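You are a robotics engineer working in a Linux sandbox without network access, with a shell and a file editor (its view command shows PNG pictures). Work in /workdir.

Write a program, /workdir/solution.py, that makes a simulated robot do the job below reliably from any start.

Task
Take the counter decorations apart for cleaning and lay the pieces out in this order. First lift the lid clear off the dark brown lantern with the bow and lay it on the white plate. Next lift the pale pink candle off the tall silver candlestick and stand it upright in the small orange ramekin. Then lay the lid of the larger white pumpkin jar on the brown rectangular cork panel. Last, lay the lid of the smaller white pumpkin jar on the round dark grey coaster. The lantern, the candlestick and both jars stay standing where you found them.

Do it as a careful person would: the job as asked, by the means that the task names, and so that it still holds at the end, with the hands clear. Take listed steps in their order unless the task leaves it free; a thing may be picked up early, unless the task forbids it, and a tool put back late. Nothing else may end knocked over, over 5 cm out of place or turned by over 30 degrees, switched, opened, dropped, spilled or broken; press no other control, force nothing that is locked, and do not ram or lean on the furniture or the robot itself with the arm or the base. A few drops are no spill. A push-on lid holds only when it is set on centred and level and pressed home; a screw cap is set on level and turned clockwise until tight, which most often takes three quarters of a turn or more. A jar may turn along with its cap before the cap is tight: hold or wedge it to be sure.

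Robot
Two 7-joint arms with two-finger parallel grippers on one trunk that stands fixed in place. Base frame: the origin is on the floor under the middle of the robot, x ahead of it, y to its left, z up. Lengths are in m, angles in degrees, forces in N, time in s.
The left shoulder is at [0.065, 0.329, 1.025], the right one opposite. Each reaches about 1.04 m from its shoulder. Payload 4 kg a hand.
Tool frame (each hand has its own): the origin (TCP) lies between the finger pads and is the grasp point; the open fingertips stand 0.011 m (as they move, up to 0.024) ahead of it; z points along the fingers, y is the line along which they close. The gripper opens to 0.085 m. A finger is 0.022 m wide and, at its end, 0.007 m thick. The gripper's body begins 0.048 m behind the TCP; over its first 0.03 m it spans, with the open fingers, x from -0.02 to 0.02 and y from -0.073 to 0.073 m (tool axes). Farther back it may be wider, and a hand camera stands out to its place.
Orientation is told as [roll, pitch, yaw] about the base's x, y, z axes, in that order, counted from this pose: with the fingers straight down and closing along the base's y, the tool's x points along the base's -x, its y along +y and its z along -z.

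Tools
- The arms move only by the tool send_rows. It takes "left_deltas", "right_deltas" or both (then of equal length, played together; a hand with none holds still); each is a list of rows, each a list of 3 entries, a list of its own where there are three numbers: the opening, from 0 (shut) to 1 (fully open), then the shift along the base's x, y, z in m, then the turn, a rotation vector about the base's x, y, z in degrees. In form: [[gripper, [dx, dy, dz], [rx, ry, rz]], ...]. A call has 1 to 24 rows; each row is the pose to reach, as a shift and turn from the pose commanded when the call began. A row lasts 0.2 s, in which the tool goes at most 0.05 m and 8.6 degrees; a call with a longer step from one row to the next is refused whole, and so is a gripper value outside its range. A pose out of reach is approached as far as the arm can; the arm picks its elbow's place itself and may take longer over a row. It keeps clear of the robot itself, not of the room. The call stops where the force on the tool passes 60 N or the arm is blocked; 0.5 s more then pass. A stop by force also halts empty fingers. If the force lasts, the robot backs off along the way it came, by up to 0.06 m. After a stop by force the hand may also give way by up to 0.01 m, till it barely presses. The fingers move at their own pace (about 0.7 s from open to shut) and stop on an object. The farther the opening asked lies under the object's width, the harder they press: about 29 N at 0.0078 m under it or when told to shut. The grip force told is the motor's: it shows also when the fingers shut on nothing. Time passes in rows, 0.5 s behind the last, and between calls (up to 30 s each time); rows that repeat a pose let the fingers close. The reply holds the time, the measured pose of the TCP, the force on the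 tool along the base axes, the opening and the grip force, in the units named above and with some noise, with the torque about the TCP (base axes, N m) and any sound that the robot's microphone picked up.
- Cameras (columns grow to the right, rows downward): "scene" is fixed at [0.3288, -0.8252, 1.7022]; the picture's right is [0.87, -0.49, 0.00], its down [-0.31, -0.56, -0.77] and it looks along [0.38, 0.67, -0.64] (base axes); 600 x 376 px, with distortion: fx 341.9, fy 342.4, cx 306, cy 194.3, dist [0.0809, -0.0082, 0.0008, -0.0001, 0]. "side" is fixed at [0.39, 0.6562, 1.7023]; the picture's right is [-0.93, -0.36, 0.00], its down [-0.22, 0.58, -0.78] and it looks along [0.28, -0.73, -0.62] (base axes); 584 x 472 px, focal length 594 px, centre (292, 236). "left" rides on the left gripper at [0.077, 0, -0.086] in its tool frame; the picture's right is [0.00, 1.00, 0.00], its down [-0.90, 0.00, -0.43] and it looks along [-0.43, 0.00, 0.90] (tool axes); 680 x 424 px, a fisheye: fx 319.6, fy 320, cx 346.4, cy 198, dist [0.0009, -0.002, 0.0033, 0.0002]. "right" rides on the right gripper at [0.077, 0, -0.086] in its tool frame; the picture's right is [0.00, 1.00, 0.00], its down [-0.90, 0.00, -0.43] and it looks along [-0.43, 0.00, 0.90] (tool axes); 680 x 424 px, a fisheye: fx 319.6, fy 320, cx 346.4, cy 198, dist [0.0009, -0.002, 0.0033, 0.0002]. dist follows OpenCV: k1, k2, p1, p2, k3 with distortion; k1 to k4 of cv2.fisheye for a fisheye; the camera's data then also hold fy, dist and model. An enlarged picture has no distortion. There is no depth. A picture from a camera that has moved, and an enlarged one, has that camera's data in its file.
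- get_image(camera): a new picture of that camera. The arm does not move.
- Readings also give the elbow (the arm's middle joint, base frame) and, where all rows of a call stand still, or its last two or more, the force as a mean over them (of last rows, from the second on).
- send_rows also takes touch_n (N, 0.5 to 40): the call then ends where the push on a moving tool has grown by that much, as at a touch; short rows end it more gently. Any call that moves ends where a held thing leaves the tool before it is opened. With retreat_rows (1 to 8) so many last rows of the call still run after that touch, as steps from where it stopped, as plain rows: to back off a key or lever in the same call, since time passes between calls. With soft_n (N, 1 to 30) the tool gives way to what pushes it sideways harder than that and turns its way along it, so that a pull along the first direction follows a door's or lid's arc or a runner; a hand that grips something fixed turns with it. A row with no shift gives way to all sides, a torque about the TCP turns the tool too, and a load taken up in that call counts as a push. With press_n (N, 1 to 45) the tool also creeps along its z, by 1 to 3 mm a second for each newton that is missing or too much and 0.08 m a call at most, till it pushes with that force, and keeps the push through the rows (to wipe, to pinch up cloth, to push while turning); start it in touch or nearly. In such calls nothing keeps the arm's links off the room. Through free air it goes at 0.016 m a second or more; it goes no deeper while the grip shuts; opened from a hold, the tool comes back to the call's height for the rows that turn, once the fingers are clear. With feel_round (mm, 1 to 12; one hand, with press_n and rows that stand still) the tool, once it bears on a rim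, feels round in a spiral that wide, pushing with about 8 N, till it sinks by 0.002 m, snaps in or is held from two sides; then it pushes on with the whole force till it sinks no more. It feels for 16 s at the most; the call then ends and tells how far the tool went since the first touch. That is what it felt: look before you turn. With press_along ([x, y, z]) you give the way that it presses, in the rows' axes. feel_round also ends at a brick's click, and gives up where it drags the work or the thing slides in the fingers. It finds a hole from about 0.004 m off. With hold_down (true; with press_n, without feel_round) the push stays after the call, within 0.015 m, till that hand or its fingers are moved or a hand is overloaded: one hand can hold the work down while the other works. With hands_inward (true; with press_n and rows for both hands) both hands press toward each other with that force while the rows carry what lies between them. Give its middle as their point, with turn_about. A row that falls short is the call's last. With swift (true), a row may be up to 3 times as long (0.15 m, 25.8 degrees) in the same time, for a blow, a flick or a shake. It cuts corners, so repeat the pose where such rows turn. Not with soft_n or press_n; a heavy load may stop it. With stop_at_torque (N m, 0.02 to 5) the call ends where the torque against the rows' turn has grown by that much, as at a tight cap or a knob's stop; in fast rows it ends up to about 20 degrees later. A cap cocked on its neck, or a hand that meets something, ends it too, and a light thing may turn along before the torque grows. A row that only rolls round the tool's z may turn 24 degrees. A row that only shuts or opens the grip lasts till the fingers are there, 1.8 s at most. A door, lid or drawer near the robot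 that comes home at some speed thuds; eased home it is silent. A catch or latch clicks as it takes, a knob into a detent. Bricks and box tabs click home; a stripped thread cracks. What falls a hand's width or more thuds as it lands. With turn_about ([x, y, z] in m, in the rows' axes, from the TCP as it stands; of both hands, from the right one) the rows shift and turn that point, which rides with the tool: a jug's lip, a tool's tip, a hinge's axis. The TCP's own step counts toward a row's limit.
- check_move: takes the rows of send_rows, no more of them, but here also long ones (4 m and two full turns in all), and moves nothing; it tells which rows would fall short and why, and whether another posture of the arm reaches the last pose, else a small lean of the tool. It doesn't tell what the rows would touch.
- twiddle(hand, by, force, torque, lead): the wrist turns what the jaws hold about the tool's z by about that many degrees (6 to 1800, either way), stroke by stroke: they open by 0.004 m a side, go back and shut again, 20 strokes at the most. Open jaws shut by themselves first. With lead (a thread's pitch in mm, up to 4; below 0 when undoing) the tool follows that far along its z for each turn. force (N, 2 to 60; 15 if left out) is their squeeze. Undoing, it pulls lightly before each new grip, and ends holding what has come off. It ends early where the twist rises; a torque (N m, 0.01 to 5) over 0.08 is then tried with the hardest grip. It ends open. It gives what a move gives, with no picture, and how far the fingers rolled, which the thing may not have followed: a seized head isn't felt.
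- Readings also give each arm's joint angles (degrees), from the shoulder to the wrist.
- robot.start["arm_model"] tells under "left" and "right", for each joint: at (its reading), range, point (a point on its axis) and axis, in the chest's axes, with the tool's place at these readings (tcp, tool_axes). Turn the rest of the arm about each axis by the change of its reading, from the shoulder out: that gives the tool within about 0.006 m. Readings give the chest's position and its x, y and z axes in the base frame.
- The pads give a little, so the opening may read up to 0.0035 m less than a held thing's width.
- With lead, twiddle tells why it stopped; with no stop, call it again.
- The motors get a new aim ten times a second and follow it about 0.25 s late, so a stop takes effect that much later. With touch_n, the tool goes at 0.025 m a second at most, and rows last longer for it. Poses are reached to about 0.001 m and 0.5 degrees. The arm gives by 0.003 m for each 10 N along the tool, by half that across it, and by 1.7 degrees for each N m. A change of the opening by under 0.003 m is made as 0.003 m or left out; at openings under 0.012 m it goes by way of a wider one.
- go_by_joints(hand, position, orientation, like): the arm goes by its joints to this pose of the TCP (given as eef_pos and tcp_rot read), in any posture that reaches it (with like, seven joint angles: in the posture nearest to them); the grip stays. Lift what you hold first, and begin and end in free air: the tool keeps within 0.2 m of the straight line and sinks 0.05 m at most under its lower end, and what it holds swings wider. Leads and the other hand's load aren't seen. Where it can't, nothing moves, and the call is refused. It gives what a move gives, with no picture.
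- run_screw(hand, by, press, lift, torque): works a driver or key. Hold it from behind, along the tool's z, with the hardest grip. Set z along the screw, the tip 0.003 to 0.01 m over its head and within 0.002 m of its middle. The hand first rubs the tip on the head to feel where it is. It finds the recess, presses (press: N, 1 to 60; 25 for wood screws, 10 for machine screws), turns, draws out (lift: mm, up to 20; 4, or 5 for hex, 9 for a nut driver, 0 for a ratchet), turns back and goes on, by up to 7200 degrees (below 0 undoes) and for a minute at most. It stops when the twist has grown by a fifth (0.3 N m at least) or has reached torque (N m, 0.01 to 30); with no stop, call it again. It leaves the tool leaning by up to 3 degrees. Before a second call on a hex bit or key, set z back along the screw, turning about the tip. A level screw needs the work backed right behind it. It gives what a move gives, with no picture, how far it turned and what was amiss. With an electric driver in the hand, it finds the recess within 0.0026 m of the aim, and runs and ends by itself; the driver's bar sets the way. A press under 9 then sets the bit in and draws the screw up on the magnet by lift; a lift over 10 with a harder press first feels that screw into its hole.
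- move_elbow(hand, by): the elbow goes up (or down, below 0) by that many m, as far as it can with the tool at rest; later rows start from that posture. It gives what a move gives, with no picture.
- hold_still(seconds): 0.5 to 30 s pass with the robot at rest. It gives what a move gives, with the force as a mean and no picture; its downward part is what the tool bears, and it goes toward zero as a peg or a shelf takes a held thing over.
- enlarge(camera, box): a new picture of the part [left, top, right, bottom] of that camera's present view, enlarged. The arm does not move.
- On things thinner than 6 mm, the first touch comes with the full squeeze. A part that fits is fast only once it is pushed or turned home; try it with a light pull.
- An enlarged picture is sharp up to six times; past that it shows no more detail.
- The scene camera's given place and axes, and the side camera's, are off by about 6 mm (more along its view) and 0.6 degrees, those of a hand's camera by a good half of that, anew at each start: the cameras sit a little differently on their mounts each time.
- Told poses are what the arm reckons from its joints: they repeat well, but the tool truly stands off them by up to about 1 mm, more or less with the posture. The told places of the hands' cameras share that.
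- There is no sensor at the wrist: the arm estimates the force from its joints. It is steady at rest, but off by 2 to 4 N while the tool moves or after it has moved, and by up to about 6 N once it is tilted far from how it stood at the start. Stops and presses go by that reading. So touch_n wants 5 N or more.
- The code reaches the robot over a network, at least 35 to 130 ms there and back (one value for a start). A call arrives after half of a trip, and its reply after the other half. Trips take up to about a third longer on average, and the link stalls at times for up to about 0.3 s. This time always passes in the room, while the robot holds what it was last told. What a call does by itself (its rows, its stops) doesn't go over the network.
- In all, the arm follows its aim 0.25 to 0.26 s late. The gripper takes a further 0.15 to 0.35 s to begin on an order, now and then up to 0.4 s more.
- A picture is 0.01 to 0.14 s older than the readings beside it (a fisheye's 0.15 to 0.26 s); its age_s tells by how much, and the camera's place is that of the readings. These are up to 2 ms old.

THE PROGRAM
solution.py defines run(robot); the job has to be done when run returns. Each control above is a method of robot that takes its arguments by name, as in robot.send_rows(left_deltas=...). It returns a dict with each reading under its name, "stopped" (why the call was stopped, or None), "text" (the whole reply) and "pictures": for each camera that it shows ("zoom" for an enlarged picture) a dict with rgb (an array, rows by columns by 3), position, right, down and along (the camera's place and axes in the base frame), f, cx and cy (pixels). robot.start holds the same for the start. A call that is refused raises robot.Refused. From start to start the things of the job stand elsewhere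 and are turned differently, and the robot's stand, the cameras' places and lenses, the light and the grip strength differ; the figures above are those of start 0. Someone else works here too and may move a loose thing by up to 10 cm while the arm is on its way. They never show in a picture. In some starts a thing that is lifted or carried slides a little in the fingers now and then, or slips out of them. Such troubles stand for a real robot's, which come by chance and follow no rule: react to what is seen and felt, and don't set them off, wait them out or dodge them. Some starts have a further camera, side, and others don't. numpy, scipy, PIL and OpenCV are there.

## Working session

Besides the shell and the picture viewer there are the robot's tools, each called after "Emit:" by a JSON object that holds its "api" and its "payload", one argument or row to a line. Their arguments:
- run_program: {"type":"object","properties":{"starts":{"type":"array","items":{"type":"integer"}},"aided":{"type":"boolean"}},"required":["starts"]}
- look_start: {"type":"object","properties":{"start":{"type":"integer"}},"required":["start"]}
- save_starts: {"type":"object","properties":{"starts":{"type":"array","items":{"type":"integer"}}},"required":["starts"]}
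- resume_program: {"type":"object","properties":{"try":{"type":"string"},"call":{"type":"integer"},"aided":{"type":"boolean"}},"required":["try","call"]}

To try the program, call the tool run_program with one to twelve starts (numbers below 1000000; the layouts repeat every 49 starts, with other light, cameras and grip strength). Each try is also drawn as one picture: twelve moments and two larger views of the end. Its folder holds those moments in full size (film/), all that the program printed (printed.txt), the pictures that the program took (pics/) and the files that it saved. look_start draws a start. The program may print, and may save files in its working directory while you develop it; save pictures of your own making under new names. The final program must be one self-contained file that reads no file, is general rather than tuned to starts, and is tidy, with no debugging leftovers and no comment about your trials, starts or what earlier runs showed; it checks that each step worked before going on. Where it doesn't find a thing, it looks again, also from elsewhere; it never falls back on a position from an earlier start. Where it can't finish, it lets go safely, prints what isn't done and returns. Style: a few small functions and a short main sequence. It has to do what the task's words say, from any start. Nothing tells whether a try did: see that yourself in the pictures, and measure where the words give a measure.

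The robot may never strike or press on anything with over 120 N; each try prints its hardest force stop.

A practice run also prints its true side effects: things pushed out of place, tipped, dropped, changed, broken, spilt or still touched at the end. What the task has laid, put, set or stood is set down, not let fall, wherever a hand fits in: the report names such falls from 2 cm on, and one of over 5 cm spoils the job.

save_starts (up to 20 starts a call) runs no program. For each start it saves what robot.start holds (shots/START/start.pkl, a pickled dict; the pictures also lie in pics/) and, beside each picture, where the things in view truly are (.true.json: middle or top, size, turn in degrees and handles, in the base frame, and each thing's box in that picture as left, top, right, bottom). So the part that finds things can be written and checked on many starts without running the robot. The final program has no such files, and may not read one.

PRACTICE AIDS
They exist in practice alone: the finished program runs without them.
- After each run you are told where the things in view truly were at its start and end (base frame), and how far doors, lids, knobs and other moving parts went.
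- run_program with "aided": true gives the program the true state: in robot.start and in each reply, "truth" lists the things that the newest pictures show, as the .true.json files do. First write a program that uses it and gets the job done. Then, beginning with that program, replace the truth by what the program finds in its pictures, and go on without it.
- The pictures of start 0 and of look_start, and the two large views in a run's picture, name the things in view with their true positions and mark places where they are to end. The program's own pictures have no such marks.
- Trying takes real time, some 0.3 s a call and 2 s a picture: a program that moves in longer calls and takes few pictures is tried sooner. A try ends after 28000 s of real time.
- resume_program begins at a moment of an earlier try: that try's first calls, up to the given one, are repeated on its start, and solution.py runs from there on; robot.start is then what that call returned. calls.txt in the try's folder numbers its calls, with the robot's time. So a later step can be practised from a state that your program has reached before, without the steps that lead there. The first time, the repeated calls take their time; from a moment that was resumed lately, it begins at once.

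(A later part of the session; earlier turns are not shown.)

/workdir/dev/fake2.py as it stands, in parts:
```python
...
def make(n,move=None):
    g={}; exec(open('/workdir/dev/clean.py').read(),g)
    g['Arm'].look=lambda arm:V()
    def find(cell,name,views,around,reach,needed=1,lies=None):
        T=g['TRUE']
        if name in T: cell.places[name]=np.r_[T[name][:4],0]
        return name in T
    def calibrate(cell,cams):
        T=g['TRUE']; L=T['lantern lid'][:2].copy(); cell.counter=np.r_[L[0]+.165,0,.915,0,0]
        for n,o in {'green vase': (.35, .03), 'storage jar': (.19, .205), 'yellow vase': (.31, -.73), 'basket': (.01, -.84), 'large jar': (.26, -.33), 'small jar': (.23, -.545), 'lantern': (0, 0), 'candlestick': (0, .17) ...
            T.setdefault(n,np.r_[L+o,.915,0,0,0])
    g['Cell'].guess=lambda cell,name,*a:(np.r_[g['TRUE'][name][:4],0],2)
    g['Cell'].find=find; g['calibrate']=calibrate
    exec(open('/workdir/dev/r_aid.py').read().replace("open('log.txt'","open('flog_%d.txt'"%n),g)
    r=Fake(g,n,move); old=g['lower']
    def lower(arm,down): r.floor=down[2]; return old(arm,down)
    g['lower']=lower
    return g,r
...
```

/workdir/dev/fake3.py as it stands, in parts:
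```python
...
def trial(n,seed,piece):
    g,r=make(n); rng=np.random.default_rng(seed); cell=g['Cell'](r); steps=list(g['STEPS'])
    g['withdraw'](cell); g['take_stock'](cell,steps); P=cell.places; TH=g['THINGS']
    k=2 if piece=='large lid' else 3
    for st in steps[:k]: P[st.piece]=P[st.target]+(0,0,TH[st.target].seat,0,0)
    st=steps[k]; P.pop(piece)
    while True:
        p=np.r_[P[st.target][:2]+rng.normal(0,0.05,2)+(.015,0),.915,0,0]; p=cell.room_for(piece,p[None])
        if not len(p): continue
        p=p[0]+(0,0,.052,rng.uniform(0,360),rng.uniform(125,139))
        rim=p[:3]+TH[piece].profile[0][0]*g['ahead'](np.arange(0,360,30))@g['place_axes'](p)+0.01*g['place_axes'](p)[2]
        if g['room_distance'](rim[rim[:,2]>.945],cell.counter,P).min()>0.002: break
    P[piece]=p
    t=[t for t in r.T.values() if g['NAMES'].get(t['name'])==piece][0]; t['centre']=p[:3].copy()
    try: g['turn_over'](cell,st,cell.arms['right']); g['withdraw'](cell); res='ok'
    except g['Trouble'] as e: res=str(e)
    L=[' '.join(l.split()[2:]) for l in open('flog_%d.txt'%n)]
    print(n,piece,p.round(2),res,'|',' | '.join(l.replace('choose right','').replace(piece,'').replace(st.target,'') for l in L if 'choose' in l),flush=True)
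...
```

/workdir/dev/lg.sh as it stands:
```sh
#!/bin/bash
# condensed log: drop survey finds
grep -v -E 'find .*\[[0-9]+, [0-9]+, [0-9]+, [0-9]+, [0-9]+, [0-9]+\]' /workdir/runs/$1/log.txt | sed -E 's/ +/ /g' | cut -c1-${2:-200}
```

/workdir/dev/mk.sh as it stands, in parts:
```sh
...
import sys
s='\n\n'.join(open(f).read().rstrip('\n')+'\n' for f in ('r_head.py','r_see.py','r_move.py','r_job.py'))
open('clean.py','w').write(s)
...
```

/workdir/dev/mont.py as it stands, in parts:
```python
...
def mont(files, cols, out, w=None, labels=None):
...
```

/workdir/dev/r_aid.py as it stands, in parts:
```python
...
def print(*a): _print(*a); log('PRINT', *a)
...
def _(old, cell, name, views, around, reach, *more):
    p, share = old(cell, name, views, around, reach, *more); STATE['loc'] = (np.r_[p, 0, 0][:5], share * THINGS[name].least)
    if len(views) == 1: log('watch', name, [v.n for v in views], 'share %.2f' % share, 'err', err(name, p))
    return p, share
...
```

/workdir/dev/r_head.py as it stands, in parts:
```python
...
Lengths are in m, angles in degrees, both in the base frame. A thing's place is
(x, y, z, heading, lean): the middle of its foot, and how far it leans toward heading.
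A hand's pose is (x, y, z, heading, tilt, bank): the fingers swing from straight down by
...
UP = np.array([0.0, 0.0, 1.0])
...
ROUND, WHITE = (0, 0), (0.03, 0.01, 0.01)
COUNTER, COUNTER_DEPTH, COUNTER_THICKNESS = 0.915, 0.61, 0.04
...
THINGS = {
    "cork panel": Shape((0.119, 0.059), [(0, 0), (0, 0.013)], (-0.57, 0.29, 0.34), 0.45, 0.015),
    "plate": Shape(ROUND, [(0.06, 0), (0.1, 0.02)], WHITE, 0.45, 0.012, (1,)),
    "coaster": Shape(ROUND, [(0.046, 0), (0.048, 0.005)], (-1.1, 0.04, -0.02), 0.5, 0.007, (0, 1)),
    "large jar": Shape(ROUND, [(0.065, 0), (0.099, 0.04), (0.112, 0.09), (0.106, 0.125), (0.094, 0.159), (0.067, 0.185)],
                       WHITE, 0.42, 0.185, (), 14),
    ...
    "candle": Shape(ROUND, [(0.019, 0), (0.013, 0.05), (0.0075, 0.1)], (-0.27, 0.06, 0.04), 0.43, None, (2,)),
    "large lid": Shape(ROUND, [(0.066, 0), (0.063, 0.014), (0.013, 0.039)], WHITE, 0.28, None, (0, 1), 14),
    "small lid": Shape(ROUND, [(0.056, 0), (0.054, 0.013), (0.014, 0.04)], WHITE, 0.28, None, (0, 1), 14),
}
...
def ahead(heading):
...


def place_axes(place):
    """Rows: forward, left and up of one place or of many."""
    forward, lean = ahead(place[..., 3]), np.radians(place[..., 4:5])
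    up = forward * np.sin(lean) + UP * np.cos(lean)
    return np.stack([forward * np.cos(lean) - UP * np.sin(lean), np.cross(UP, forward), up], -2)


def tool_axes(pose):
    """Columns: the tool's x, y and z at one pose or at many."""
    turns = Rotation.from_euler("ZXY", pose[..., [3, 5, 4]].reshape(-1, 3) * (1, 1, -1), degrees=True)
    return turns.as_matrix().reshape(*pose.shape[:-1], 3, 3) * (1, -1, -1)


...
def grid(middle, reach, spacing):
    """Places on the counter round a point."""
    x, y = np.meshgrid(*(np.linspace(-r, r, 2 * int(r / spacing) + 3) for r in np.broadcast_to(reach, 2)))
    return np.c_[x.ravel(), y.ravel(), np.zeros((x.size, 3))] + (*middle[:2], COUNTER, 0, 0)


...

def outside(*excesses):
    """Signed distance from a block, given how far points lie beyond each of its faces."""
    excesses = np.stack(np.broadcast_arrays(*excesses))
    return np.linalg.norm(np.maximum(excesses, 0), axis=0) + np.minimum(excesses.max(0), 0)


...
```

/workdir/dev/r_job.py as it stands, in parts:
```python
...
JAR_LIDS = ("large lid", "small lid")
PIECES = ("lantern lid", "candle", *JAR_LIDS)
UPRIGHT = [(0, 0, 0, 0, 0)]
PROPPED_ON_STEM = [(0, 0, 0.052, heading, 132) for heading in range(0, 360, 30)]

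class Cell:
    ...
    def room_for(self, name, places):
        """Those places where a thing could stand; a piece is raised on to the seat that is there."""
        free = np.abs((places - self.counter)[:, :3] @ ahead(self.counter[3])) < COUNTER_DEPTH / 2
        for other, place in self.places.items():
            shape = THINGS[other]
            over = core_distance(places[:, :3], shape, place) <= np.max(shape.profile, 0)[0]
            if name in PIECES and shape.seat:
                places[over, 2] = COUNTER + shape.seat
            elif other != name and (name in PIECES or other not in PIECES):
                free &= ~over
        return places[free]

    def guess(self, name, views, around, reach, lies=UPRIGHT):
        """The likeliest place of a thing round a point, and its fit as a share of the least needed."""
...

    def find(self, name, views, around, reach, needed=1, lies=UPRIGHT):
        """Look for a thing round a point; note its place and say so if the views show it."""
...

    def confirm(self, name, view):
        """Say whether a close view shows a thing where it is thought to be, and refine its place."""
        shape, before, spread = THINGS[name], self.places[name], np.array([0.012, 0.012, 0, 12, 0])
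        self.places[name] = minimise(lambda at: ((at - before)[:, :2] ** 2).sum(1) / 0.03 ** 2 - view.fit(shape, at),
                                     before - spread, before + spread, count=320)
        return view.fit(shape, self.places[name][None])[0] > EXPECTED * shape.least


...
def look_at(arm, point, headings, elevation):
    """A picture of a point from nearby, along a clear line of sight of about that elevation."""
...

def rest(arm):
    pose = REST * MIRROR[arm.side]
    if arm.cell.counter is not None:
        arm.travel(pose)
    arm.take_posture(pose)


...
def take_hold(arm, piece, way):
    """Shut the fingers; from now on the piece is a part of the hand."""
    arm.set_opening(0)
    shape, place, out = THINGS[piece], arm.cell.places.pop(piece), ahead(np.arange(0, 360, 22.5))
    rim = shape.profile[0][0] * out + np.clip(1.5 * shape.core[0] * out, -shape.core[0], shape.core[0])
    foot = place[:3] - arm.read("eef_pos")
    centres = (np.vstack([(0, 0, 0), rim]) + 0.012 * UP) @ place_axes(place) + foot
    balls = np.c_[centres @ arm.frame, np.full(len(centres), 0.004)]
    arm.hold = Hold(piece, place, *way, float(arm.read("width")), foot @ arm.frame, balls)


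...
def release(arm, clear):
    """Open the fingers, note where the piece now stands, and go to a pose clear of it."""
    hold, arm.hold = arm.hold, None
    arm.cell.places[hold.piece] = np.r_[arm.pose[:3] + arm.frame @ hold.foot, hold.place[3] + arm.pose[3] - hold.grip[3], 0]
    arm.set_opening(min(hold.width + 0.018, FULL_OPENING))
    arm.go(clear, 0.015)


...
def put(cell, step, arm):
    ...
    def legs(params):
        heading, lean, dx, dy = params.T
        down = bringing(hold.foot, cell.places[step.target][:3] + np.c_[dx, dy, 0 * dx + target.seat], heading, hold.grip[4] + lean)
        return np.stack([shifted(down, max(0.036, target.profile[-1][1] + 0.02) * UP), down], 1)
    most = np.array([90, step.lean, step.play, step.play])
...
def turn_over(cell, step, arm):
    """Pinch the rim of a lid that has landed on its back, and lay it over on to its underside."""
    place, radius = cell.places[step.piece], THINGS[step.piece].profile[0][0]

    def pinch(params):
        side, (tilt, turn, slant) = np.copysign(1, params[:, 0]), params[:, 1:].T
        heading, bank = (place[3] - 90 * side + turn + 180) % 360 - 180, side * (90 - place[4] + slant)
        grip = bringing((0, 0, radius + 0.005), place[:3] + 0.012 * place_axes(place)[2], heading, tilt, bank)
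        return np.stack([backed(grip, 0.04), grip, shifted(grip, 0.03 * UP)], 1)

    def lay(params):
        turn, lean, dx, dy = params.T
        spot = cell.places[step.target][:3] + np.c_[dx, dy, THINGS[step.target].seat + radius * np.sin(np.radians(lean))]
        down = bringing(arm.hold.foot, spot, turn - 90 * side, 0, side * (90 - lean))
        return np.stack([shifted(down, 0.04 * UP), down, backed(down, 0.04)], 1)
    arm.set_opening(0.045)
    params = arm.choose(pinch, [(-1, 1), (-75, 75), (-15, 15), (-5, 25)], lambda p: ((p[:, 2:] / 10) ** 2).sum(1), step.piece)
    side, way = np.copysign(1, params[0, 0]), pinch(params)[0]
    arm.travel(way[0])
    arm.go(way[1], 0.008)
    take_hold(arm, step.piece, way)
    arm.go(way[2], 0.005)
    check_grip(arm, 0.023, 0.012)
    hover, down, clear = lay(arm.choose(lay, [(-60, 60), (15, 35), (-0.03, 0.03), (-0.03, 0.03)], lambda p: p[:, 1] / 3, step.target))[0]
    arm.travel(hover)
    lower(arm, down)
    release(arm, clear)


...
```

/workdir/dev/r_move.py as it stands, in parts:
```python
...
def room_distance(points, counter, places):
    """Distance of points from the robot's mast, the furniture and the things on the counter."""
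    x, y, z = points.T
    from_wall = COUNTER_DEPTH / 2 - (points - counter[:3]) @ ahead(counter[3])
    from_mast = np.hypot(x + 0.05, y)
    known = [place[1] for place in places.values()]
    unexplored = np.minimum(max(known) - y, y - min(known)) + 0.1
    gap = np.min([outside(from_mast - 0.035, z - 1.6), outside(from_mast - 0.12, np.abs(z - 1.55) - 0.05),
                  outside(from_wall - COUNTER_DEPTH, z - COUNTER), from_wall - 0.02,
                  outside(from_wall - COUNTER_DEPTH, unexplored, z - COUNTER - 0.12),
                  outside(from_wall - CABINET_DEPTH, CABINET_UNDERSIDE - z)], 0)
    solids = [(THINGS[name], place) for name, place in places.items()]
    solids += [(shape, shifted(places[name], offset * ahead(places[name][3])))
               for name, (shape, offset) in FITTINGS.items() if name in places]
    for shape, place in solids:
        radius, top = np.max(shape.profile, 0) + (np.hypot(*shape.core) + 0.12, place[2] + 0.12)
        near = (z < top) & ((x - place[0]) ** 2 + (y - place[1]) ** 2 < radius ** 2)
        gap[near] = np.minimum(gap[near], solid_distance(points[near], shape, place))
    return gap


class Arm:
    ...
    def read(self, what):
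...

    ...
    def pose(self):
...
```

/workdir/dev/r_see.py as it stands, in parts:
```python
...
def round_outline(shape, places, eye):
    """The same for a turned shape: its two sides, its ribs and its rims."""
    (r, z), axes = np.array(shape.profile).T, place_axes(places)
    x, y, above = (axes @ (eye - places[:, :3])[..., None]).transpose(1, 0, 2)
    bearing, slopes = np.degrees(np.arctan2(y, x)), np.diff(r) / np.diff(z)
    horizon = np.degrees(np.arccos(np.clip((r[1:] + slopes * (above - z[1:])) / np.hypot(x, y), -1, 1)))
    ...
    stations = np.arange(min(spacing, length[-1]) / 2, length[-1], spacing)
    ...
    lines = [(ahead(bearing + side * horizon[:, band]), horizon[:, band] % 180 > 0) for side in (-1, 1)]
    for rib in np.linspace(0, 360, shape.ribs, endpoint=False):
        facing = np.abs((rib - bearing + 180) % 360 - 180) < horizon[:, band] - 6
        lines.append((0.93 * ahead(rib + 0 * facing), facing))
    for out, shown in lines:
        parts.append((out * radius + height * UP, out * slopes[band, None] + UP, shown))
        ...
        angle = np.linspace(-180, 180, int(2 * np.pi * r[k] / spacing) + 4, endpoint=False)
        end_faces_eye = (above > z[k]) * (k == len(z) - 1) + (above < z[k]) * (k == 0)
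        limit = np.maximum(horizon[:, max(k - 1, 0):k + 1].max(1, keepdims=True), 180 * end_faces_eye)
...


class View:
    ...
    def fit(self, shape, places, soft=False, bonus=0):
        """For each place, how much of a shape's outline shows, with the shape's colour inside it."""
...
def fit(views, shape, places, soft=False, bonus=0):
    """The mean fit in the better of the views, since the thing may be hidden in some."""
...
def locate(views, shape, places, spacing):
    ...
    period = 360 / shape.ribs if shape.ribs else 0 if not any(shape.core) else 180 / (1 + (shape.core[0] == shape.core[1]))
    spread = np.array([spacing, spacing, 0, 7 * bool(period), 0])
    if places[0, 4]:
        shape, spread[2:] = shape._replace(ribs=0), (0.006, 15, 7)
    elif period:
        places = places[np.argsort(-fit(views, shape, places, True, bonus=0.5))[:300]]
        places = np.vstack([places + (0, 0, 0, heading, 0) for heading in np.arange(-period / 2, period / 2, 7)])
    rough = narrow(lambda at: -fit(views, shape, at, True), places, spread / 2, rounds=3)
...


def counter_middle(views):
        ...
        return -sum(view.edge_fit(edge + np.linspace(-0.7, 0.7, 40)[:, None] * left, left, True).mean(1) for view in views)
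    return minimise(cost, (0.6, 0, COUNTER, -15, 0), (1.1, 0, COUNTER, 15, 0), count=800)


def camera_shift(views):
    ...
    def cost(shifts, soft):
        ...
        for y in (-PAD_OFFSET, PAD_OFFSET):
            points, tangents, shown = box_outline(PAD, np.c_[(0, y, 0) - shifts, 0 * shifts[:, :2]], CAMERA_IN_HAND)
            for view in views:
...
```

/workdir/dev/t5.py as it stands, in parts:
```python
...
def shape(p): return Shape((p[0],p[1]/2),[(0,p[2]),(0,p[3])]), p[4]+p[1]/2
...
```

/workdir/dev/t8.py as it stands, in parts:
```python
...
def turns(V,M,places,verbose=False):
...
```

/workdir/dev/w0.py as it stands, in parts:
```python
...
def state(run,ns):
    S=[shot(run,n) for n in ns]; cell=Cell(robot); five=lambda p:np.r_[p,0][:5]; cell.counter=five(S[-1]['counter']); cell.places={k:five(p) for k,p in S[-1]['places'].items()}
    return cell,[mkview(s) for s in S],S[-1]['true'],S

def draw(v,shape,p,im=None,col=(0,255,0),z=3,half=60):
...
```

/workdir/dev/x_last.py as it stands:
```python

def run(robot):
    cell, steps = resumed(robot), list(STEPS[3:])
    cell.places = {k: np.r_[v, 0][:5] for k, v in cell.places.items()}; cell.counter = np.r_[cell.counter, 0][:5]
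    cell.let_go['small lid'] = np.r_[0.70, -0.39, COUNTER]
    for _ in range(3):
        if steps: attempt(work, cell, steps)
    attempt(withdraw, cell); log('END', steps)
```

```bash
cd /workdir/dev && python3 - <<'P'
def sub(f,a,b,n=1):
    s=open(f).read(); assert s.count(a)==n,(f,a,s.count(a)); open(f,'w').write(s.replace(a,b))
H,S,M,J='r_head.py','r_see.py','r_move.py','r_job.py'
sub(H,'''(x, y, z, heading, lean): the middle of its foot, and how far it leans toward heading.''','''(x, y, z, heading, lean, toward): the middle of its foot, its turn, and how it leans.''')
sub(H,'''def place_axes(place):
    """Rows: forward, left and up of one place or of many."""
    forward, lean = ahead(place[..., 3]), np.radians(place[..., 4:5])
    up = forward * np.sin(lean) + UP * np.cos(lean)
    return np.stack([forward * np.cos(lean) - UP * np.sin(lean), np.cross(UP, forward), up], -2)
''','''def rotations(order, angles):
    return Rotation.from_euler(order, angles.reshape(-1, 3), degrees=True).as_matrix().reshape(*angles.shape, 3)


def place_axes(place):
    """Rows: forward, left and up of one place or of many."""
    return rotations("zyz", place[..., 3:]).swapaxes(-1, -2)
''')
sub(H,'''    turns = Rotation.from_euler("ZXY", pose[..., [3, 5, 4]].reshape(-1, 3) * (1, 1, -1), degrees=True)
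    return turns.as_matrix().reshape(*pose.shape[:-1], 3, 3) * (1, -1, -1)
''','''    return rotations("ZXY", pose[..., [3, 5, 4]] * (1, 1, -1)) * (1, -1, -1)
''')
sub(H,'np.zeros((x.size, 3))] + (*middle[:2], COUNTER, 0, 0)','np.zeros((x.size, 4))] + (*middle[:2], COUNTER, 0, 0, 0)')
sub(H,'''[(0.066, 0), (0.063, 0.014), (0.013, 0.039)], WHITE, 0.28, None, (0, 1), 14)''','''[(0.02, -0.001), (0.066, 0), (0.063, 0.014), (0.013, 0.039)], WHITE, 0.28, None, (1, 2), 14)''')
sub(H,'''[(0.056, 0), (0.054, 0.013), (0.014, 0.04)], WHITE, 0.28, None, (0, 1), 14)''','''[(0.02, -0.001), (0.056, 0), (0.054, 0.013), (0.014, 0.04)], WHITE, 0.28, None, (1, 2), 14)''')
sub(H,'''def outside(*excesses):''','''def extent(shape):
    """A shape's greatest radius and its height."""
    return np.max(shape.profile, 0)


def outside(*excesses):''')
sub(S,'''    spread = np.array([spacing, spacing, 0, 7 * bool(period), 0])
    if places[0, 4]:
        shape, spread[2:] = shape._replace(ribs=0), (0.006, 15, 7)
    elif period:
''','''    spread = np.array([spacing, spacing, 0, 7 * bool(period), 0, 0]) + np.array([0, 0, 0.006, 0, 7, 15]) * bool(places[0, 4])
    if period:
''')
sub(S,'places + (0, 0, 0, heading, 0) for','places + (0, 0, 0, heading, 0, 0) for')
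sub(S,'(0.6, 0, COUNTER, -15, 0), (1.1, 0, COUNTER, 15, 0)','(0.6, 0, COUNTER, -15, 0, 0), (1.1, 0, COUNTER, 15, 0, 0)')
sub(S,'0 * shifts[:, :2]]','0 * shifts]')
sub(M,'np.max(shape.profile, 0) + (','extent(shape) + (')
sub(J,'np.max(shape.profile, 0)[0]','extent(shape)[0]')
sub(J,'UPRIGHT = [(0, 0, 0, 0, 0)]','UPRIGHT = [np.zeros(6)]')
sub(J,'[(0, 0, 0.052, heading, 132) for heading in range(0, 360, 30)]','[(0, 0, 0.052, 0, 132, toward) for toward in range(0, 360, 30)]')
sub(J,'[0.012, 0.012, 0, 12, 0]','[0.012, 0.012, 0, 12, 0, 0]')
sub(J,'rim = shape.profile[0][0] * out','rim = extent(shape)[0] * out')
sub(J,'- hold.grip[3], 0]','- hold.grip[3], 0, 0]')
sub(J,'target.profile[-1][1] + 0.02','extent(target)[1] + 0.02')
sub(J,'THINGS[step.piece].profile[0][0]','extent(THINGS[step.piece])[0]')
sub(J,'(place[3] - 90 * side','(place[5] - 90 * side')
sub('w0.py','five=lambda p:np.r_[p,0][:5]','five=lambda p:np.r_[p,0,0][:6]')
sub('fake2.py','np.r_[T[name][:4],0]','np.r_[T[name][:4],0,0]')
sub('fake2.py',"np.r_[g['TRUE'][name][:4],0]","np.r_[g['TRUE'][name][:4],0,0]")
sub('fake2.py','.165,0,.915,0,0]','.165,0,.915,0,0,0]')
sub('fake3.py','seat,0,0)','seat,0,0,0)')
sub('fake3.py','.915,0,0]','.915,0,0,0]')
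sub('fake3.py','rng.uniform(0,360),rng.uniform(125,139))','0,0,rng.uniform(0,360)); p[4]=rng.uniform(125,139)')
sub('fake3.py','TH[piece].profile[0][0]','TH[piece].profile[1][0]')
sub('x_last.py','np.r_[v, 0][:5]','np.r_[v, 0, 0][:6]'); sub('x_last.py','np.r_[cell.counter, 0][:5]','np.r_[cell.counter, 0, 0][:6]')
sub('r_aid.py','np.r_[p, 0, 0][:5]','np.r_[p, 0, 0, 0][:6]')
P
./mk.sh r_aid.py; cat > w25.py <<'E'
from w0 import *
import sys
C=[('035_start27',(11,12),'small lid',1),('035_start27',(37,38),'small lid',1),('034_start30',(27,28),'small lid',1),('034_start30',(25,26),'small lid',1),('026_start2',(14,15),'large lid',1),('026_start2',(17,18),'small lid',1),
('027_start12',(14,15),'large lid',1),('027_start14',(14,15),'large lid',1),('027_start14',(17,18),'small lid',1),
('035_start27',(7,8),'small lid',(1.04,-.7)),('035_start27',(9,10),'small lid',(.85,-.34)),('035_start27',(17,18),'small lid',(.8,.25)),('035_start27',(13,14),'small lid',(.78,0)),('035_start27',(15,16),'small lid',(.78,-.25))]
ims=[]
for run,ns,name,at in C[int(sys.argv[1])::2]:
    cell,views,T,S=state(run,ns); t=T[name]; cell.places.pop(name,None); t0=time.time()
    around=np.r_[t[:2]+.03 if at==1 else at,COUNTER]
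    p,sh=cell.guess(name,views,around,0.16,PROPPED_ON_STEM); u,su=cell.guess(name,views,around,0.16)
    print(run,ns,name,'TRUE' if at==1 else 'false','q %.2f'%(sh*.28),[round(v.fit(THINGS[name],p[None])[0],2).item() for v in views],p,'tilt',t[4],'err',((p[:3]+.031*place_axes(p)[2]-np.r_[t[:2],t[5]])*1e3).round(),'up %.2f'%(su*.28),'%.0fs'%(time.time()-t0),flush=True)
    ims+=[draw(v,THINGS[name],p,z=1,half=90) for v in views]
mont(ims,7,'/workdir/dev/o%s.png'%sys.argv[1])
E
python3 w25.py 0 > a.txt 2>&1 & python3 w25.py 1 > b.txt 2>&1; wait; cat a.txt b.txt; python3 mont.py o.png 1 0 o0.png o1.png
```

```text
035_start27 (11, 12) small lid TRUE q 0.51 [0.55, 0.46] [  0.606  -0.358   0.967 -14.186 127.831 293.985] tilt 127.0 err [-2. -0.  2.] up 0.18 15s
034_start30 (27, 28) small lid TRUE q 0.53 [0.5, 0.56] [  0.682  -0.455   0.967  -3.264 142.085  -1.216] tilt 139.0 err [-0.  1. -0.] up 0.21 12s
026_start2 (14, 15) large lid TRUE q 0.27 [0.3, 0.23] [  0.637  -0.116   0.979  -5.018 138.467 310.207] tilt 137.0 err [-1. -1. -1.] up 0.10 20s
027_start12 (14, 15) large lid TRUE q 0.24 [0.25, 0.22] [  0.59   -0.15    0.965 -16.726 129.289 263.099] tilt 125.0 err [  5.  -2. -11.] up 0.11 17s
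027_start14 (17, 18) small lid TRUE q 0.36 [0.39, 0.34] [  0.732  -0.437   0.971 -11.879 126.527 162.704] tilt 123.0 err [0. 0. 4.] up 0.21 8s
035_start27 (9, 10) small lid false q 0.29 [0.32, 0.27] [  1.026  -0.193   0.962 -23.18  134.507 171.106] tilt 127.0 err [386. 190.  -5.] up 0.14 9s
035_start27 (13, 14) small lid false q 0.23 [0.1, 0.36] [  0.641   0.101   0.971  -8.521 128.121 268.63 ] tilt 127.0 err [ 22. 456.   5.] up 0.09 14s
035_start27 (37, 38) small lid TRUE q 0.26 [0.05, 0.48] [  0.611  -0.353   0.961 -14.485 127.26  293.213] tilt 127.0 err [ 2.  4. -4.] up 0.11 16s
034_start30 (25, 26) small lid TRUE q 0.32 [0.15, 0.5] [  0.683  -0.456   0.963  -2.867 139.978   0.725] tilt 139.0 err [ 1.  0. -4.] up 0.16 9s
026_start2 (17, 18) small lid TRUE q 0.45 [0.46, 0.44] [  0.77   -0.376   0.972 -15.03  123.249 101.244] tilt 125.0 err [-8.  1.  7.] up 0.19 8s
027_start14 (14, 15) large lid TRUE q 0.25 [0.23, 0.27] [  0.734  -0.074   0.968  -0.993 121.363 183.645] tilt 127.0 err [102. 196.  -2.] up 0.11 15s
035_start27 (7, 8) small lid false q 0.30 [0.18, 0.42] [  1.035  -0.696   0.96   -2.588 142.18  179.853] tilt 127.0 err [ 398. -316.  -11.] up 0.21 8s
035_start27 (17, 18) small lid false q 0.39 [0.38, 0.41] [  0.811   0.258   0.964  11.658 113.36  180.375] tilt 127.0 err [165. 638.   6.] up 0.11 9s
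035_start27 (15, 16) small lid false q 0.22 [0.28, 0.17] [  0.78   -0.261   0.958   6.035 131.235 155.924] tilt 127.0 err [141. 128.  -9.] up 0.12 14s
```

View /workdir/dev/o.png

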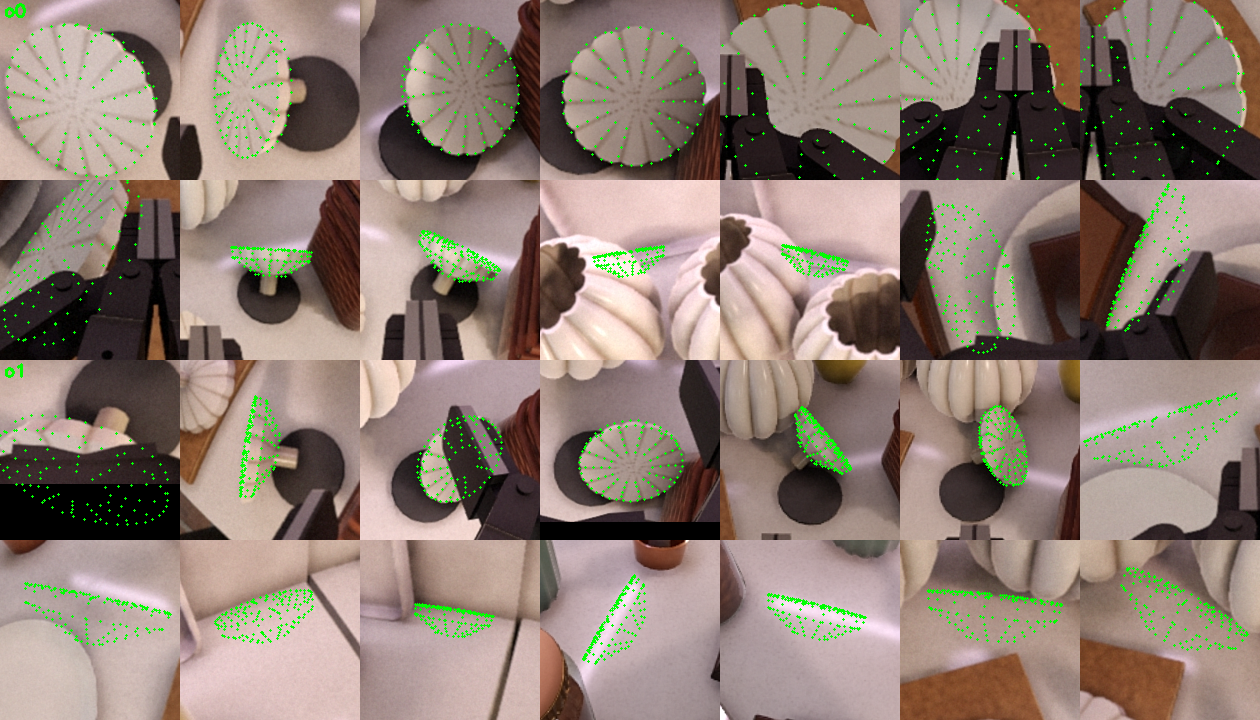

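```bash
cd /workdir/dev && python3 - <<'P'
def sub(f,a,b,n=1):
    s=open(f).read(); assert s.count(a)==n,(f,a,s.count(a)); open(f,'w').write(s.replace(a,b))
J='r_job.py'
sub(J,'''        rest(arm)
        if cell.find(name, views, spot, 0.22) or name in JAR_LIDS and cell.find(name, views, spot, 0.16, 1.5, PROPPED_ON_STEM):
            return
''','''        found = cell.find(name, views, spot, 0.22)
        if not found and name in JAR_LIDS:
            spot = cell.guess(name, views, spot, 0.2, PROPPED_ON_STEM)[0]
            views = [look_at(arm, spot[:3], (-45, 45), elevation) for elevation in (75, 40)]
            found = cell.find(name, views, spot, 0.02, 1.2, PROPPED_ON_STEM)
        rest(arm)
        if found:
            return
''')
P
python3 mkres.py 029_start27 25 x_last.py
```

```text
(no output)
```

Emit:
{"api": "resume_program", "payload": {
  "try": "029_start27",
  "call": 116,
  "aided": true
}}

```text
start 27: the program ran to its end; ended at 545 s after 119 calls; force stops 0; side effects: pumpkin jar lid was dropped, not set down; picture: runs/036_start27/film.png
truly, at the start (base frame, m): lantern lid middle [0.62, 0.2, 1.154], turned -90.0 degrees; side plate middle [0.593, -0.013, 0.925], turned 13.0 degrees; mauve cone candle middle [0.62, 0.37, 1.265], turned -90.0 degrees; orange ramekin middle [0.814, 0.076, 0.938], turned -124.0 degrees; large pumpkin jar lid middle [0.88, -0.13, 1.131], turned -90.0 degrees; blistered cork panel middle [0.62, -0.21, 0.922], turned 0.0 degrees; small pumpkin jar lid middle [0.85, -0.345, 1.111], turned -90.0 degrees; slate coaster middle [0.622, -0.415, 0.918], turned 131.0 degrees; silver candlestick middle [0.62, 0.37, 1.065], turned -90.0 degrees; brown candle lantern middle [0.612, 0.2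, 1.057], turned -90.0 degrees; sewing basket lid middle [0.629, -0.64, 1.094], turned to -0.0 degrees (shut 0.0, open 100.0); home catalogue middle [0.618, 0.643, 0.991], turned -96.0 degrees; home catalogue middle [0.619, 0.624, 0.952], turned -86.0 degrees; home catalogue middle [0.63, 0.633, 0.979], turned -90.0 degrees; home catalogue middle [0.632, 0.626, 0.967], turned -89.0 degrees; wicker sewing basket middle [0.63, -0.64, 0.997], turned -90.0 degrees
truly, at the end (base frame, m): lantern lid middle [0.593, -0.013, 0.952], turned -91.0 degrees; side plate middle [0.593, -0.013, 0.925], turned 13.0 degrees; mauve cone candle middle [0.815, 0.077, 0.969], turned -119.0 degrees; orange ramekin middle [0.814, 0.076, 0.938], turned -124.0 degrees; large pumpkin jar lid middle [0.624, -0.209, 0.961], turned -105.0 degrees; blistered cork panel middle [0.62, -0.21, 0.922], turned 0.0 degrees; small pumpkin jar lid middle [0.618, -0.38, 0.946], turned -80.0 degrees; slate coaster middle [0.622, -0.416, 0.918], turned 131.0 degrees; silver candlestick middle [0.62, 0.37, 1.065], turned -90.0 degrees
truly, parts that move: sewing basket lid turns from 0 (shut) to 100 (open) degrees: -0 at the start, -0 to -0 on the way, -0 at the end; kitchen scale tare button slides from 0 (shut) to 2 (open) mm: -0 at the start, -0 to -0 on the way, -0 at the end
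Trouble: there is no room for the right hand.
Trouble: there is no room for the right hand.
Trouble: there is no room for the right hand.
```

```bash
cd /workdir/dev && ./lg.sh 036_start27 200 | grep -v travel | head -20
```

```text
 27 16 choose right None [-29.084 50.323 0.398] gap 0.029
 30 18 choose right None [15. 41.539 0.468] gap 0.031
 33 19 find small lid [7, 8] reach 0.22 NO q 0.22 err [ 417.4 -454.8 40. ]
 33 28 choose right None [-8.72 54.957 0.306] gap 0.032
 36 29 choose right None [-9.592 50.942 0.309] gap 0.031
 39 32 lie [ 1.055 -0.6857 0.9524 -2.7539 132.742 180.0826]
 39 32 find small lid [9, 10] reach 0.02 ok q 0.40 err [ 437. -305.7 77.4]
 42 35 PRINT Trouble: there is no room for the right hand.
 68 51 choose right None [-27.763 53.179 0.332] gap 0.042
 72 53 PRINT Trouble: there is no room for the right hand.
 99 71 choose right None [-29.164 50.432 0.395] gap 0.029
102 73 choose right None [15. 41.667 0.458] gap 0.027
105 74 find small lid [24, 25] reach 0.22 NO q 0.21 err [ 416.5 -455.4 40. ]
105 83 choose right None [-7.514 55.21 0.293] gap 0.031
108 85 choose right None [-10.295 51.192 0.305] gap 0.031
111 88 lie [ 1.0499 -0.689 0.9586 -25.7185 132.6699 179.8382]
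111 88 find small lid [26, 27] reach 0.02 ok q 0.41 err [ 431.9 -309. 83.6]
115 92 PRINT Trouble: there is no room for the right hand.
119 92 END [Step(piece='small lid', home='small jar', target='coaster', side='right', tilts=(78, 84), corner=(0.011, 0.036), width=0.022, give=0.004, lean=12, play=0.002)]
```

```bash
cd /workdir/dev && python3 - <<'P'
def sub(f,a,b,n=1):
    s=open(f).read(); assert s.count(a)==n,(f,a,s.count(a)); open(f,'w').write(s.replace(a,b))
H,S,J='r_head.py','r_see.py','r_job.py'
sub(H,'''[(0.02, -0.001), (0.066, 0), (0.063, 0.014), (0.013, 0.039)], WHITE, 0.28, None, (1, 2), 14)''','''[(0.066, 0), (0.063, 0.014), (0.013, 0.039)], WHITE, 0.28, None, (0, 1), 14)''')
sub(H,'''[(0.02, -0.001), (0.056, 0), (0.054, 0.013), (0.014, 0.04)], WHITE, 0.28, None, (1, 2), 14)''','''[(0.056, 0), (0.054, 0.013), (0.014, 0.04)], WHITE, 0.28, None, (0, 1), 14)''')
sub(S,'''    for rib in np.linspace(0, 360, shape.ribs, endpoint=False):
        facing = np.abs((rib - bearing + 180) % 360 - 180) < horizon[:, band] - 6
        lines.append((0.93 * ahead(rib + 0 * facing), facing))
''','''    beneath = above < -0.3 * np.hypot(x, y)
    for rib in np.linspace(0, 360, shape.ribs, endpoint=False):
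        facing = np.abs((rib - bearing + 180) % 360 - 180) < horizon[:, band] - 6
        out = ahead(rib + 0 * facing)
        lines.append((0.93 * out, facing))
        if beneath.any():
            parts.append((out * r[0] * np.linspace(0.35, 0.9, len(band))[:, None], out, np.tile(beneath, len(band))))
''')
sub(S,'(above < z[k]) * (k == 0)','beneath * (k == 0)')
sub('fake3.py','profile[1][0]','profile[0][0]')
sub('w25.py',"(.78,-.25))]","(.78,-.25)),('036_start27',(9,10),'small lid',(1.04,-.7)),('036_start27',(26,27),'small lid',(1.04,-.7))]")
P
./mk.sh r_aid.py; python3 w25.py 0 > a.txt 2>&1 & python3 w25.py 1 > b.txt 2>&1; wait; cat a.txt b.txt
```

```text
035_start27 (11, 12) small lid TRUE q 0.54 [0.58, 0.5] [  0.607  -0.358   0.967   5.406 127.391 293.446] tilt 127.0 err [-2. -0.  2.] up 0.17 19s
034_start30 (27, 28) small lid TRUE q 0.53 [0.48, 0.59] [  0.683  -0.455   0.969  -1.631 143.555   1.435] tilt 139.0 err [-1.  1.  1.] up 0.19 15s
026_start2 (14, 15) large lid TRUE q 0.27 [0.27, 0.26] [  0.806  -0.199   0.97  -12.761 135.412 210.622] tilt 137.0 err [135. -79.  -9.] up 0.11 19s
027_start12 (14, 15) large lid TRUE q 0.26 [0.16, 0.36] [  0.704  -0.148   0.969   0.255 138.644 182.836] tilt 125.0 err [101.  23. -10.] up 0.11 16s
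027_start14 (17, 18) small lid TRUE q 0.29 [0.3, 0.28] [  0.735  -0.438   0.964   9.914 124.176 159.977] tilt 123.0 err [ 3.  1. -2.] up 0.22 9s
035_start27 (9, 10) small lid false q 0.24 [0.41, 0.08] [  0.924  -0.207   1.151   3.317 124.439 112.136] tilt 127.0 err [297. 197. 188.] up 0.14 10s
035_start27 (13, 14) small lid false q 0.19 [0.11, 0.28] [  0.762   0.036   0.975  11.436 138.39  159.734] tilt 127.0 err [125. 424.   6.] up 0.09 16s
036_start27 (9, 10) small lid false q 0.35 [0.36, 0.35] [  1.099  -0.744   0.97   -5.397 131.784 233.659] tilt 127.0 err [ 468. -383.    3.] up 0.20 10s
035_start27 (37, 38) small lid TRUE q 0.20 [0.21, 0.19] [  0.764  -0.281   0.969  -0.757 127.61  289.207] tilt 127.0 err [154.  76.   4.] up 0.09 21s
034_start30 (25, 26) small lid TRUE q 0.30 [0.11, 0.49] [  0.683  -0.455   0.97    4.763 137.894   9.859] tilt 139.0 err [1. 5. 4.] up 0.15 11s
026_start2 (17, 18) small lid TRUE q 0.38 [0.34, 0.42] [  0.774  -0.375   0.968   6.658 124.322 100.611] tilt 125.0 err [-4.  1.  3.] up 0.20 9s
027_start14 (14, 15) large lid TRUE q 0.32 [0.34, 0.3] [  0.757  -0.194   0.961   9.481 137.818 190.171] tilt 127.0 err [131.  73. -16.] up 0.11 16s
035_start27 (7, 8) small lid false q 0.26 [0.36, 0.16] [  1.099  -0.74    0.977 -14.813 123.455 242.466] tilt 127.0 err [ 469. -383.   14.] up 0.22 8s
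035_start27 (17, 18) small lid false q 0.21 [0.23, 0.19] [  0.855   0.233   0.964 -10.171 129.676 145.028] tilt 127.0 err [218. 626.  -1.] up 0.11 11s
035_start27 (15, 16) small lid false q 0.22 [0.18, 0.25] [  0.824  -0.23    0.975  -8.585 124.972 116.956] tilt 127.0 err [195. 172.  11.] up 0.11 17s
036_start27 (26, 27) small lid false q 0.38 [0.4, 0.37] [  1.099  -0.744   0.965 -11.686 131.113 230.208] tilt 127.0 err [ 466. -382.   -1.] up 0.20 11s
```

```bash
cd /workdir/dev && python3 - <<'P'
def sub(f,b,a,n=1):
    s=open(f).read(); assert s.count(a)==n,(f,a,s.count(a)); open(f,'w').write(s.replace(a,b))
H,S,J='r_head.py','r_see.py','r_job.py'
sub(H,'''[(0.02, -0.001), (0.066, 0), (0.063, 0.014), (0.013, 0.039)], WHITE, 0.28, None, (1, 2), 14)''','''[(0.066, 0), (0.063, 0.014), (0.013, 0.039)], WHITE, 0.28, None, (0, 1), 14)''')
sub(H,'''[(0.02, -0.001), (0.056, 0), (0.054, 0.013), (0.014, 0.04)], WHITE, 0.28, None, (1, 2), 14)''','''[(0.056, 0), (0.054, 0.013), (0.014, 0.04)], WHITE, 0.28, None, (0, 1), 14)''')
sub(S,'''    for rib in np.linspace(0, 360, shape.ribs, endpoint=False):
        facing = np.abs((rib - bearing + 180) % 360 - 180) < horizon[:, band] - 6
        lines.append((0.93 * ahead(rib + 0 * facing), facing))
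''','''    beneath = above < -0.3 * np.hypot(x, y)
    for rib in np.linspace(0, 360, shape.ribs, endpoint=False):
        facing = np.abs((rib - bearing + 180) % 360 - 180) < horizon[:, band] - 6
        out = ahead(rib + 0 * facing)
        lines.append((0.93 * out, facing))
        if beneath.any():
            parts.append((out * r[0] * np.linspace(0.35, 0.9, len(band))[:, None], out, np.tile(beneath, len(band))))
''')
sub(S,'(above < z[k]) * (k == 0)','beneath * (k == 0)')
sub('fake3.py','profile[1][0]','profile[0][0]')
sub(J,'''        depth = COUNTER_DEPTH / 2 + (places - self.counter)[:, :3] @ ahead(self.counter[3])
        free = (depth > 0) & (depth < COUNTER_DEPTH - 0.09)
''','''        free = np.abs((places - self.counter)[:, :3] @ ahead(self.counter[3])) < COUNTER_DEPTH / 2
''')
P
python3 mkres.py 029_start27 25 x_last.py
```

```text
(no output)
```

Emit:
{"api": "resume_program", "payload": {
  "try": "029_start27",
  "call": 116,
  "aided": true
}}

```text
start 27: the program ran to its end; ended at 551 s after 115 calls; force stops 0; side effects: pumpkin jar lid was dropped, not set down; picture: runs/037_start27/film.png
truly, at the start (base frame, m): lantern lid middle [0.62, 0.2, 1.154], turned -90.0 degrees; side plate middle [0.593, -0.013, 0.925], turned 13.0 degrees; mauve cone candle middle [0.62, 0.37, 1.265], turned -90.0 degrees; orange ramekin middle [0.814, 0.076, 0.938], turned -124.0 degrees; large pumpkin jar lid middle [0.88, -0.13, 1.131], turned -90.0 degrees; blistered cork panel middle [0.62, -0.21, 0.922], turned 0.0 degrees; small pumpkin jar lid middle [0.85, -0.345, 1.111], turned -90.0 degrees; slate coaster middle [0.622, -0.415, 0.918], turned 131.0 degrees; silver candlestick middle [0.62, 0.37, 1.065], turned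 -90.0 degrees; brown candle lantern middle [0.612, 0.2, 1.057], turned -90.0 degrees; sewing basket lid middle [0.629, -0.64, 1.094], turned to -0.0 degrees (shut 0.0, open 100.0); home catalogue middle [0.618, 0.643, 0.991], turned -96.0 degrees; home catalogue middle [0.619, 0.624, 0.952], turned -86.0 degrees; home catalogue middle [0.63, 0.633, 0.979], turned -90.0 degrees; home catalogue middle [0.632, 0.626, 0.967], turned -89.0 degrees; wicker sewing basket middle [0.63, -0.64, 0.997], turned -90.0 degrees
truly, at the end (base frame, m): lantern lid middle [0.593, -0.013, 0.952], turned -91.0 degrees; side plate middle [0.593, -0.013, 0.925], turned 13.0 degrees; mauve cone candle middle [0.815, 0.077, 0.969], turned -119.0 degrees; orange ramekin middle [0.814, 0.076, 0.938], turned -124.0 degrees; large pumpkin jar lid middle [0.624, -0.209, 0.961], turned -105.0 degrees; blistered cork panel middle [0.62, -0.21, 0.922], turned 0.0 degrees; small pumpkin jar lid middle [0.621, -0.418, 0.953], turned 75.0 degrees; silver candlestick middle [0.62, 0.37, 1.065], turned -90.0 degrees
truly, parts that move: sewing basket lid turns from 0 (shut) to 100 (open) degrees: -0 at the start, -0 to -0 on the way, -0 at the end; baking cabinet top drawer slides from 0 (shut) to 420 (open) mm: 0 at the start, 0 to 0 on the way, 0 at the end
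```

```bash
cd /workdir/dev && ./lg.sh 037_start27 200 | head -70
```

```text
 1 0 travel right [ 0.3 -0.33 1.3 0. 60. 0. ] gap 0.172
 3 1 travel left [ 0.3 0.33 1.3 0. 60. 0. ] gap 0.173
 27 17 choose right None [-30.588 56.053 0.28 ] gap 0.089
 27 17 travel right [ 0.482 -0.289 1.062 -30.588 47.947 0. ] gap 0.089
 30 17 choose right None [20.664 57.275 0.28 ] gap 0.066
 30 18 travel right [ 0.474 -0.413 1.066 20.664 46.725 0. ] gap 0.066
 33 20 find small lid [7, 8] reach 0.22 NO q 0.18 err [-4.4 17.5 40. ]
 33 33 choose right None [17.061 75. 0.28 ] gap 0.076
 33 34 travel right [ 0.514 -0.386 1.123 17.061 29. 0. ] gap 0.061
 36 34 choose right None [-39.401 41.172 0.28 ] gap 0.069
 36 34 travel right [ 0.476 -0.25 1.042 -39.401 62.828 0. ] gap 0.069
 39 37 lie [ 0.6065 -0.3579 0.9651 -13.6134 128.9369 296.3509]
 39 37 find small lid [9, 10] reach 0.02 ok q 0.57 err [-11.5 22.1 90.1]
 39 38 travel right [ 0.3 -0.33 1.3 0. 60. 0. ] gap 0.069
 42 39 choose right small lid [ 0.09 -66.783 -5.27 2.64 ] gap 0.025
 42 41 travel right [ 0.533 -0.422 0.99 -158.919 -66.783 -36.297] gap 0.025
 47 41 HOLD small lid [-0.0006 -0.019 0.0631] tilt 127.0 w 0.0195 0.0195 tcp [ 0.5634 -0.4001 1.008 -159.0977 -66.5921 -36.4206]
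 47 42 choose right coaster [-38.411 19.398 0.028 -0.001] gap 0.010
 47 44 travel right [ 0.608 -0.384 1.012 -128.411 0. 70.602] minx 0.56 maxz 1.08 gap 0.027
 47 44 carry 7/8 8/10 8/11 8/12 8/12 7/12 7/12 6/11 5/10 4/10 4/9 3/8 2/8 1/7
 48 44 HOLD small lid [-0.0005 -0.0164 0.0649] tilt 76.0 w 0.0189 0.0195 tcp [ 0.6216 -0.3751 1.0751 -138.7459 -35.3451 19.7004]
 51 44 stopped stopped in row 7 (right hand): the force on the tool changed by as much as was a
 51 44 touch True dz 6.0 w 0.0183
 52 44 MOVED send_rows small lid [ 0.662 -0.426 0.905 78. 29. 0.97 ] -> [ 0.658 -0.423 0.907 79. 23. 0.966] L [ 0.3004 0.3293 1.3005 -0.1402 60.0003 0.15 ] R [ 0.6085 -0.3845 0.9779 -127.3579 1.2101 7
 53 44 MOVED send_rows small lid [ 0.658 -0.423 0.907 79. 23. 0.966] -> [ 0.64 -0.41 0.922 84. 0. 0.953] L [ 0.3004 0.3292 1.3004 -0.1405 59.9003 0.1505] R [ 0.5783 -0.3606 0.985 -128.9679 -0.6021 70.
 53 44 travel left [ 0.3 0.33 1.3 0. 60. 0. ] gap 0.172
 55 46 travel right [ 0.3 -0.33 1.3 0. 60. 0. ] gap 0.012
 80 63 choose right None [-41.261 55.46 0.28 ] gap 0.084
 80 63 travel right [ 0.53 -0.314 1.068 -41.261 48.54 0. ] gap 0.084
 83 63 choose right None [15. 53.749 0.28 ] gap 0.026
 83 64 travel right [ 0.496 -0.449 1.064 15. 50.251 0. ] gap 0.026
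 86 66 find small lid [17, 18] reach 0.22 ok q 0.47 err [-0.9 -0.3 0. ]
 86 66 travel right [ 0.3 -0.33 1.3 0. 60. 0. ] gap 0.027
 89 67 choose right small lid [-35.114 78. ] gap 0.019
 89 68 travel right [ 0.56 -0.354 1.012 -35.114 78. 0. ] gap 0.049
 92 68 confirm small lid 19 ok q 0.43 err [-1.8 1.6 0. ]
 94 68 MOVED send_rows small lid [ 0.64 -0.41 0.922 84. 0. 0.953] -> [ 0.639 -0.413 0.921 83. 3. 0.956] L [ 0.2998 0.3292 1.2999 0.2062 60.0019 0.35 ] R [ 0.6301 -0.4053 0.9763 -35.6157 78.2279 -0.817
 95 68 HOLD small lid [-0.0179 0.0004 0.0155] tilt 7.0 w 0.0216 0.0225 tcp [ 0.6318 -0.4013 1.0208 -34.855 77.7105 0.5111]
 95 69 choose right coaster [-43.033 -1.136 -0. -0. ] gap 0.013
 95 69 travel right [ 0.614 -0.413 1.012 -43.033 76.864 0. ] minx 0.61 maxz 1.03 gap 0.042
 95 69 carry 2/5 2/5 2/6 1/5
 96 69 choose left None [-89.353 40.982 0.5 ] gap 0.029
 96 71 travel left [ 0.618 -0.08 1.165 -89.353 63.018 0. ] gap 0.045
 99 71 watch coaster [20] share 1.15 err [-0.9 2.6 0. ]
102 71 stopped stopped in row 10 (right hand): the force on the tool changed by as much as was 
102 71 touch True dz 1.9 w 0.0216
103 71 MOVED send_rows small lid [ 0.621 -0.419 0.919 76. 6. 0.958] -> [ 0.621 -0.418 0.922 75. 0. 0.953] L [ 0.6179 -0.0796 1.1664 -89.4675 63.1003 -0.1357] R [ 0.6129 -0.4106 0.9783 -42.7622 77.1043
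104 71 choose left None [-97.258 37.601 0.499] gap 0.023
104 71 travel left [ 0.664 -0.069 1.153 -97.258 66.399 0. ] gap 0.023
107 71 watch small lid [21] share 1.42 err [-0.7 2.3 0. ]
107 73 travel right [ 0.3 -0.33 1.3 0. 60. 0. ] gap 0.032
109 74 travel left [ 0.3 0.33 1.3 0. 60. 0. ] gap 0.023
111 74 travel left [ 0.3 0.33 1.3 0. 60. 0. ] gap 0.173
113 74 travel right [ 0.3 -0.33 1.3 0. 60. 0. ] gap 0.173
115 74 END []
```

```bash
cd /workdir/runs && ls 037_start27 | grep -v shot_; cat 037_start27/printed.txt; ls /workdir /workdir/dev/*.md /workdir/dev/*.txt 2>/dev/null | head -60
```

```text
calls.txt
film
film.png
log.txt
pics
printed.txt
solution.py
/workdir/dev/a.txt
/workdir/dev/b.txt
/workdir/dev/f3a.txt
/workdir/dev/f3b.txt
/workdir/dev/fa.txt
/workdir/dev/fake_all.txt
/workdir/dev/fb.txt
/workdir/dev/flog_0.txt
/workdir/dev/flog_1.txt
/workdir/dev/flog_10.txt
/workdir/dev/flog_11.txt
/workdir/dev/flog_12.txt
/workdir/dev/flog_13.txt
/workdir/dev/flog_14.txt
/workdir/dev/flog_15.txt
/workdir/dev/flog_16.txt
/workdir/dev/flog_17.txt
/workdir/dev/flog_18.txt
/workdir/dev/flog_19.txt
/workdir/dev/flog_2.txt
/workdir/dev/flog_20.txt
/workdir/dev/flog_21.txt
/workdir/dev/flog_22.txt
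/workdir/dev/flog_23.txt
/workdir/dev/flog_24.txt
/workdir/dev/flog_25.txt
/workdir/dev/flog_26.txt
/workdir/dev/flog_27.txt
/workdir/dev/flog_28.txt
/workdir/dev/flog_29.txt
/workdir/dev/flog_3.txt
/workdir/dev/flog_30.txt
/workdir/dev/flog_31.txt
/workdir/dev/flog_32.txt
/workdir/dev/flog_33.txt
/workdir/dev/flog_34.txt
/workdir/dev/flog_35.txt
/workdir/dev/flog_4.txt
/workdir/dev/flog_5.txt
/workdir/dev/flog_6.txt
/workdir/dev/flog_7.txt
/workdir/dev/flog_8.txt
/workdir/dev/flog_9.txt
/workdir/dev/log.txt
/workdir/dev/tab.txt

/workdir:
dev
pics
runs
shots
solution.py
start0
```

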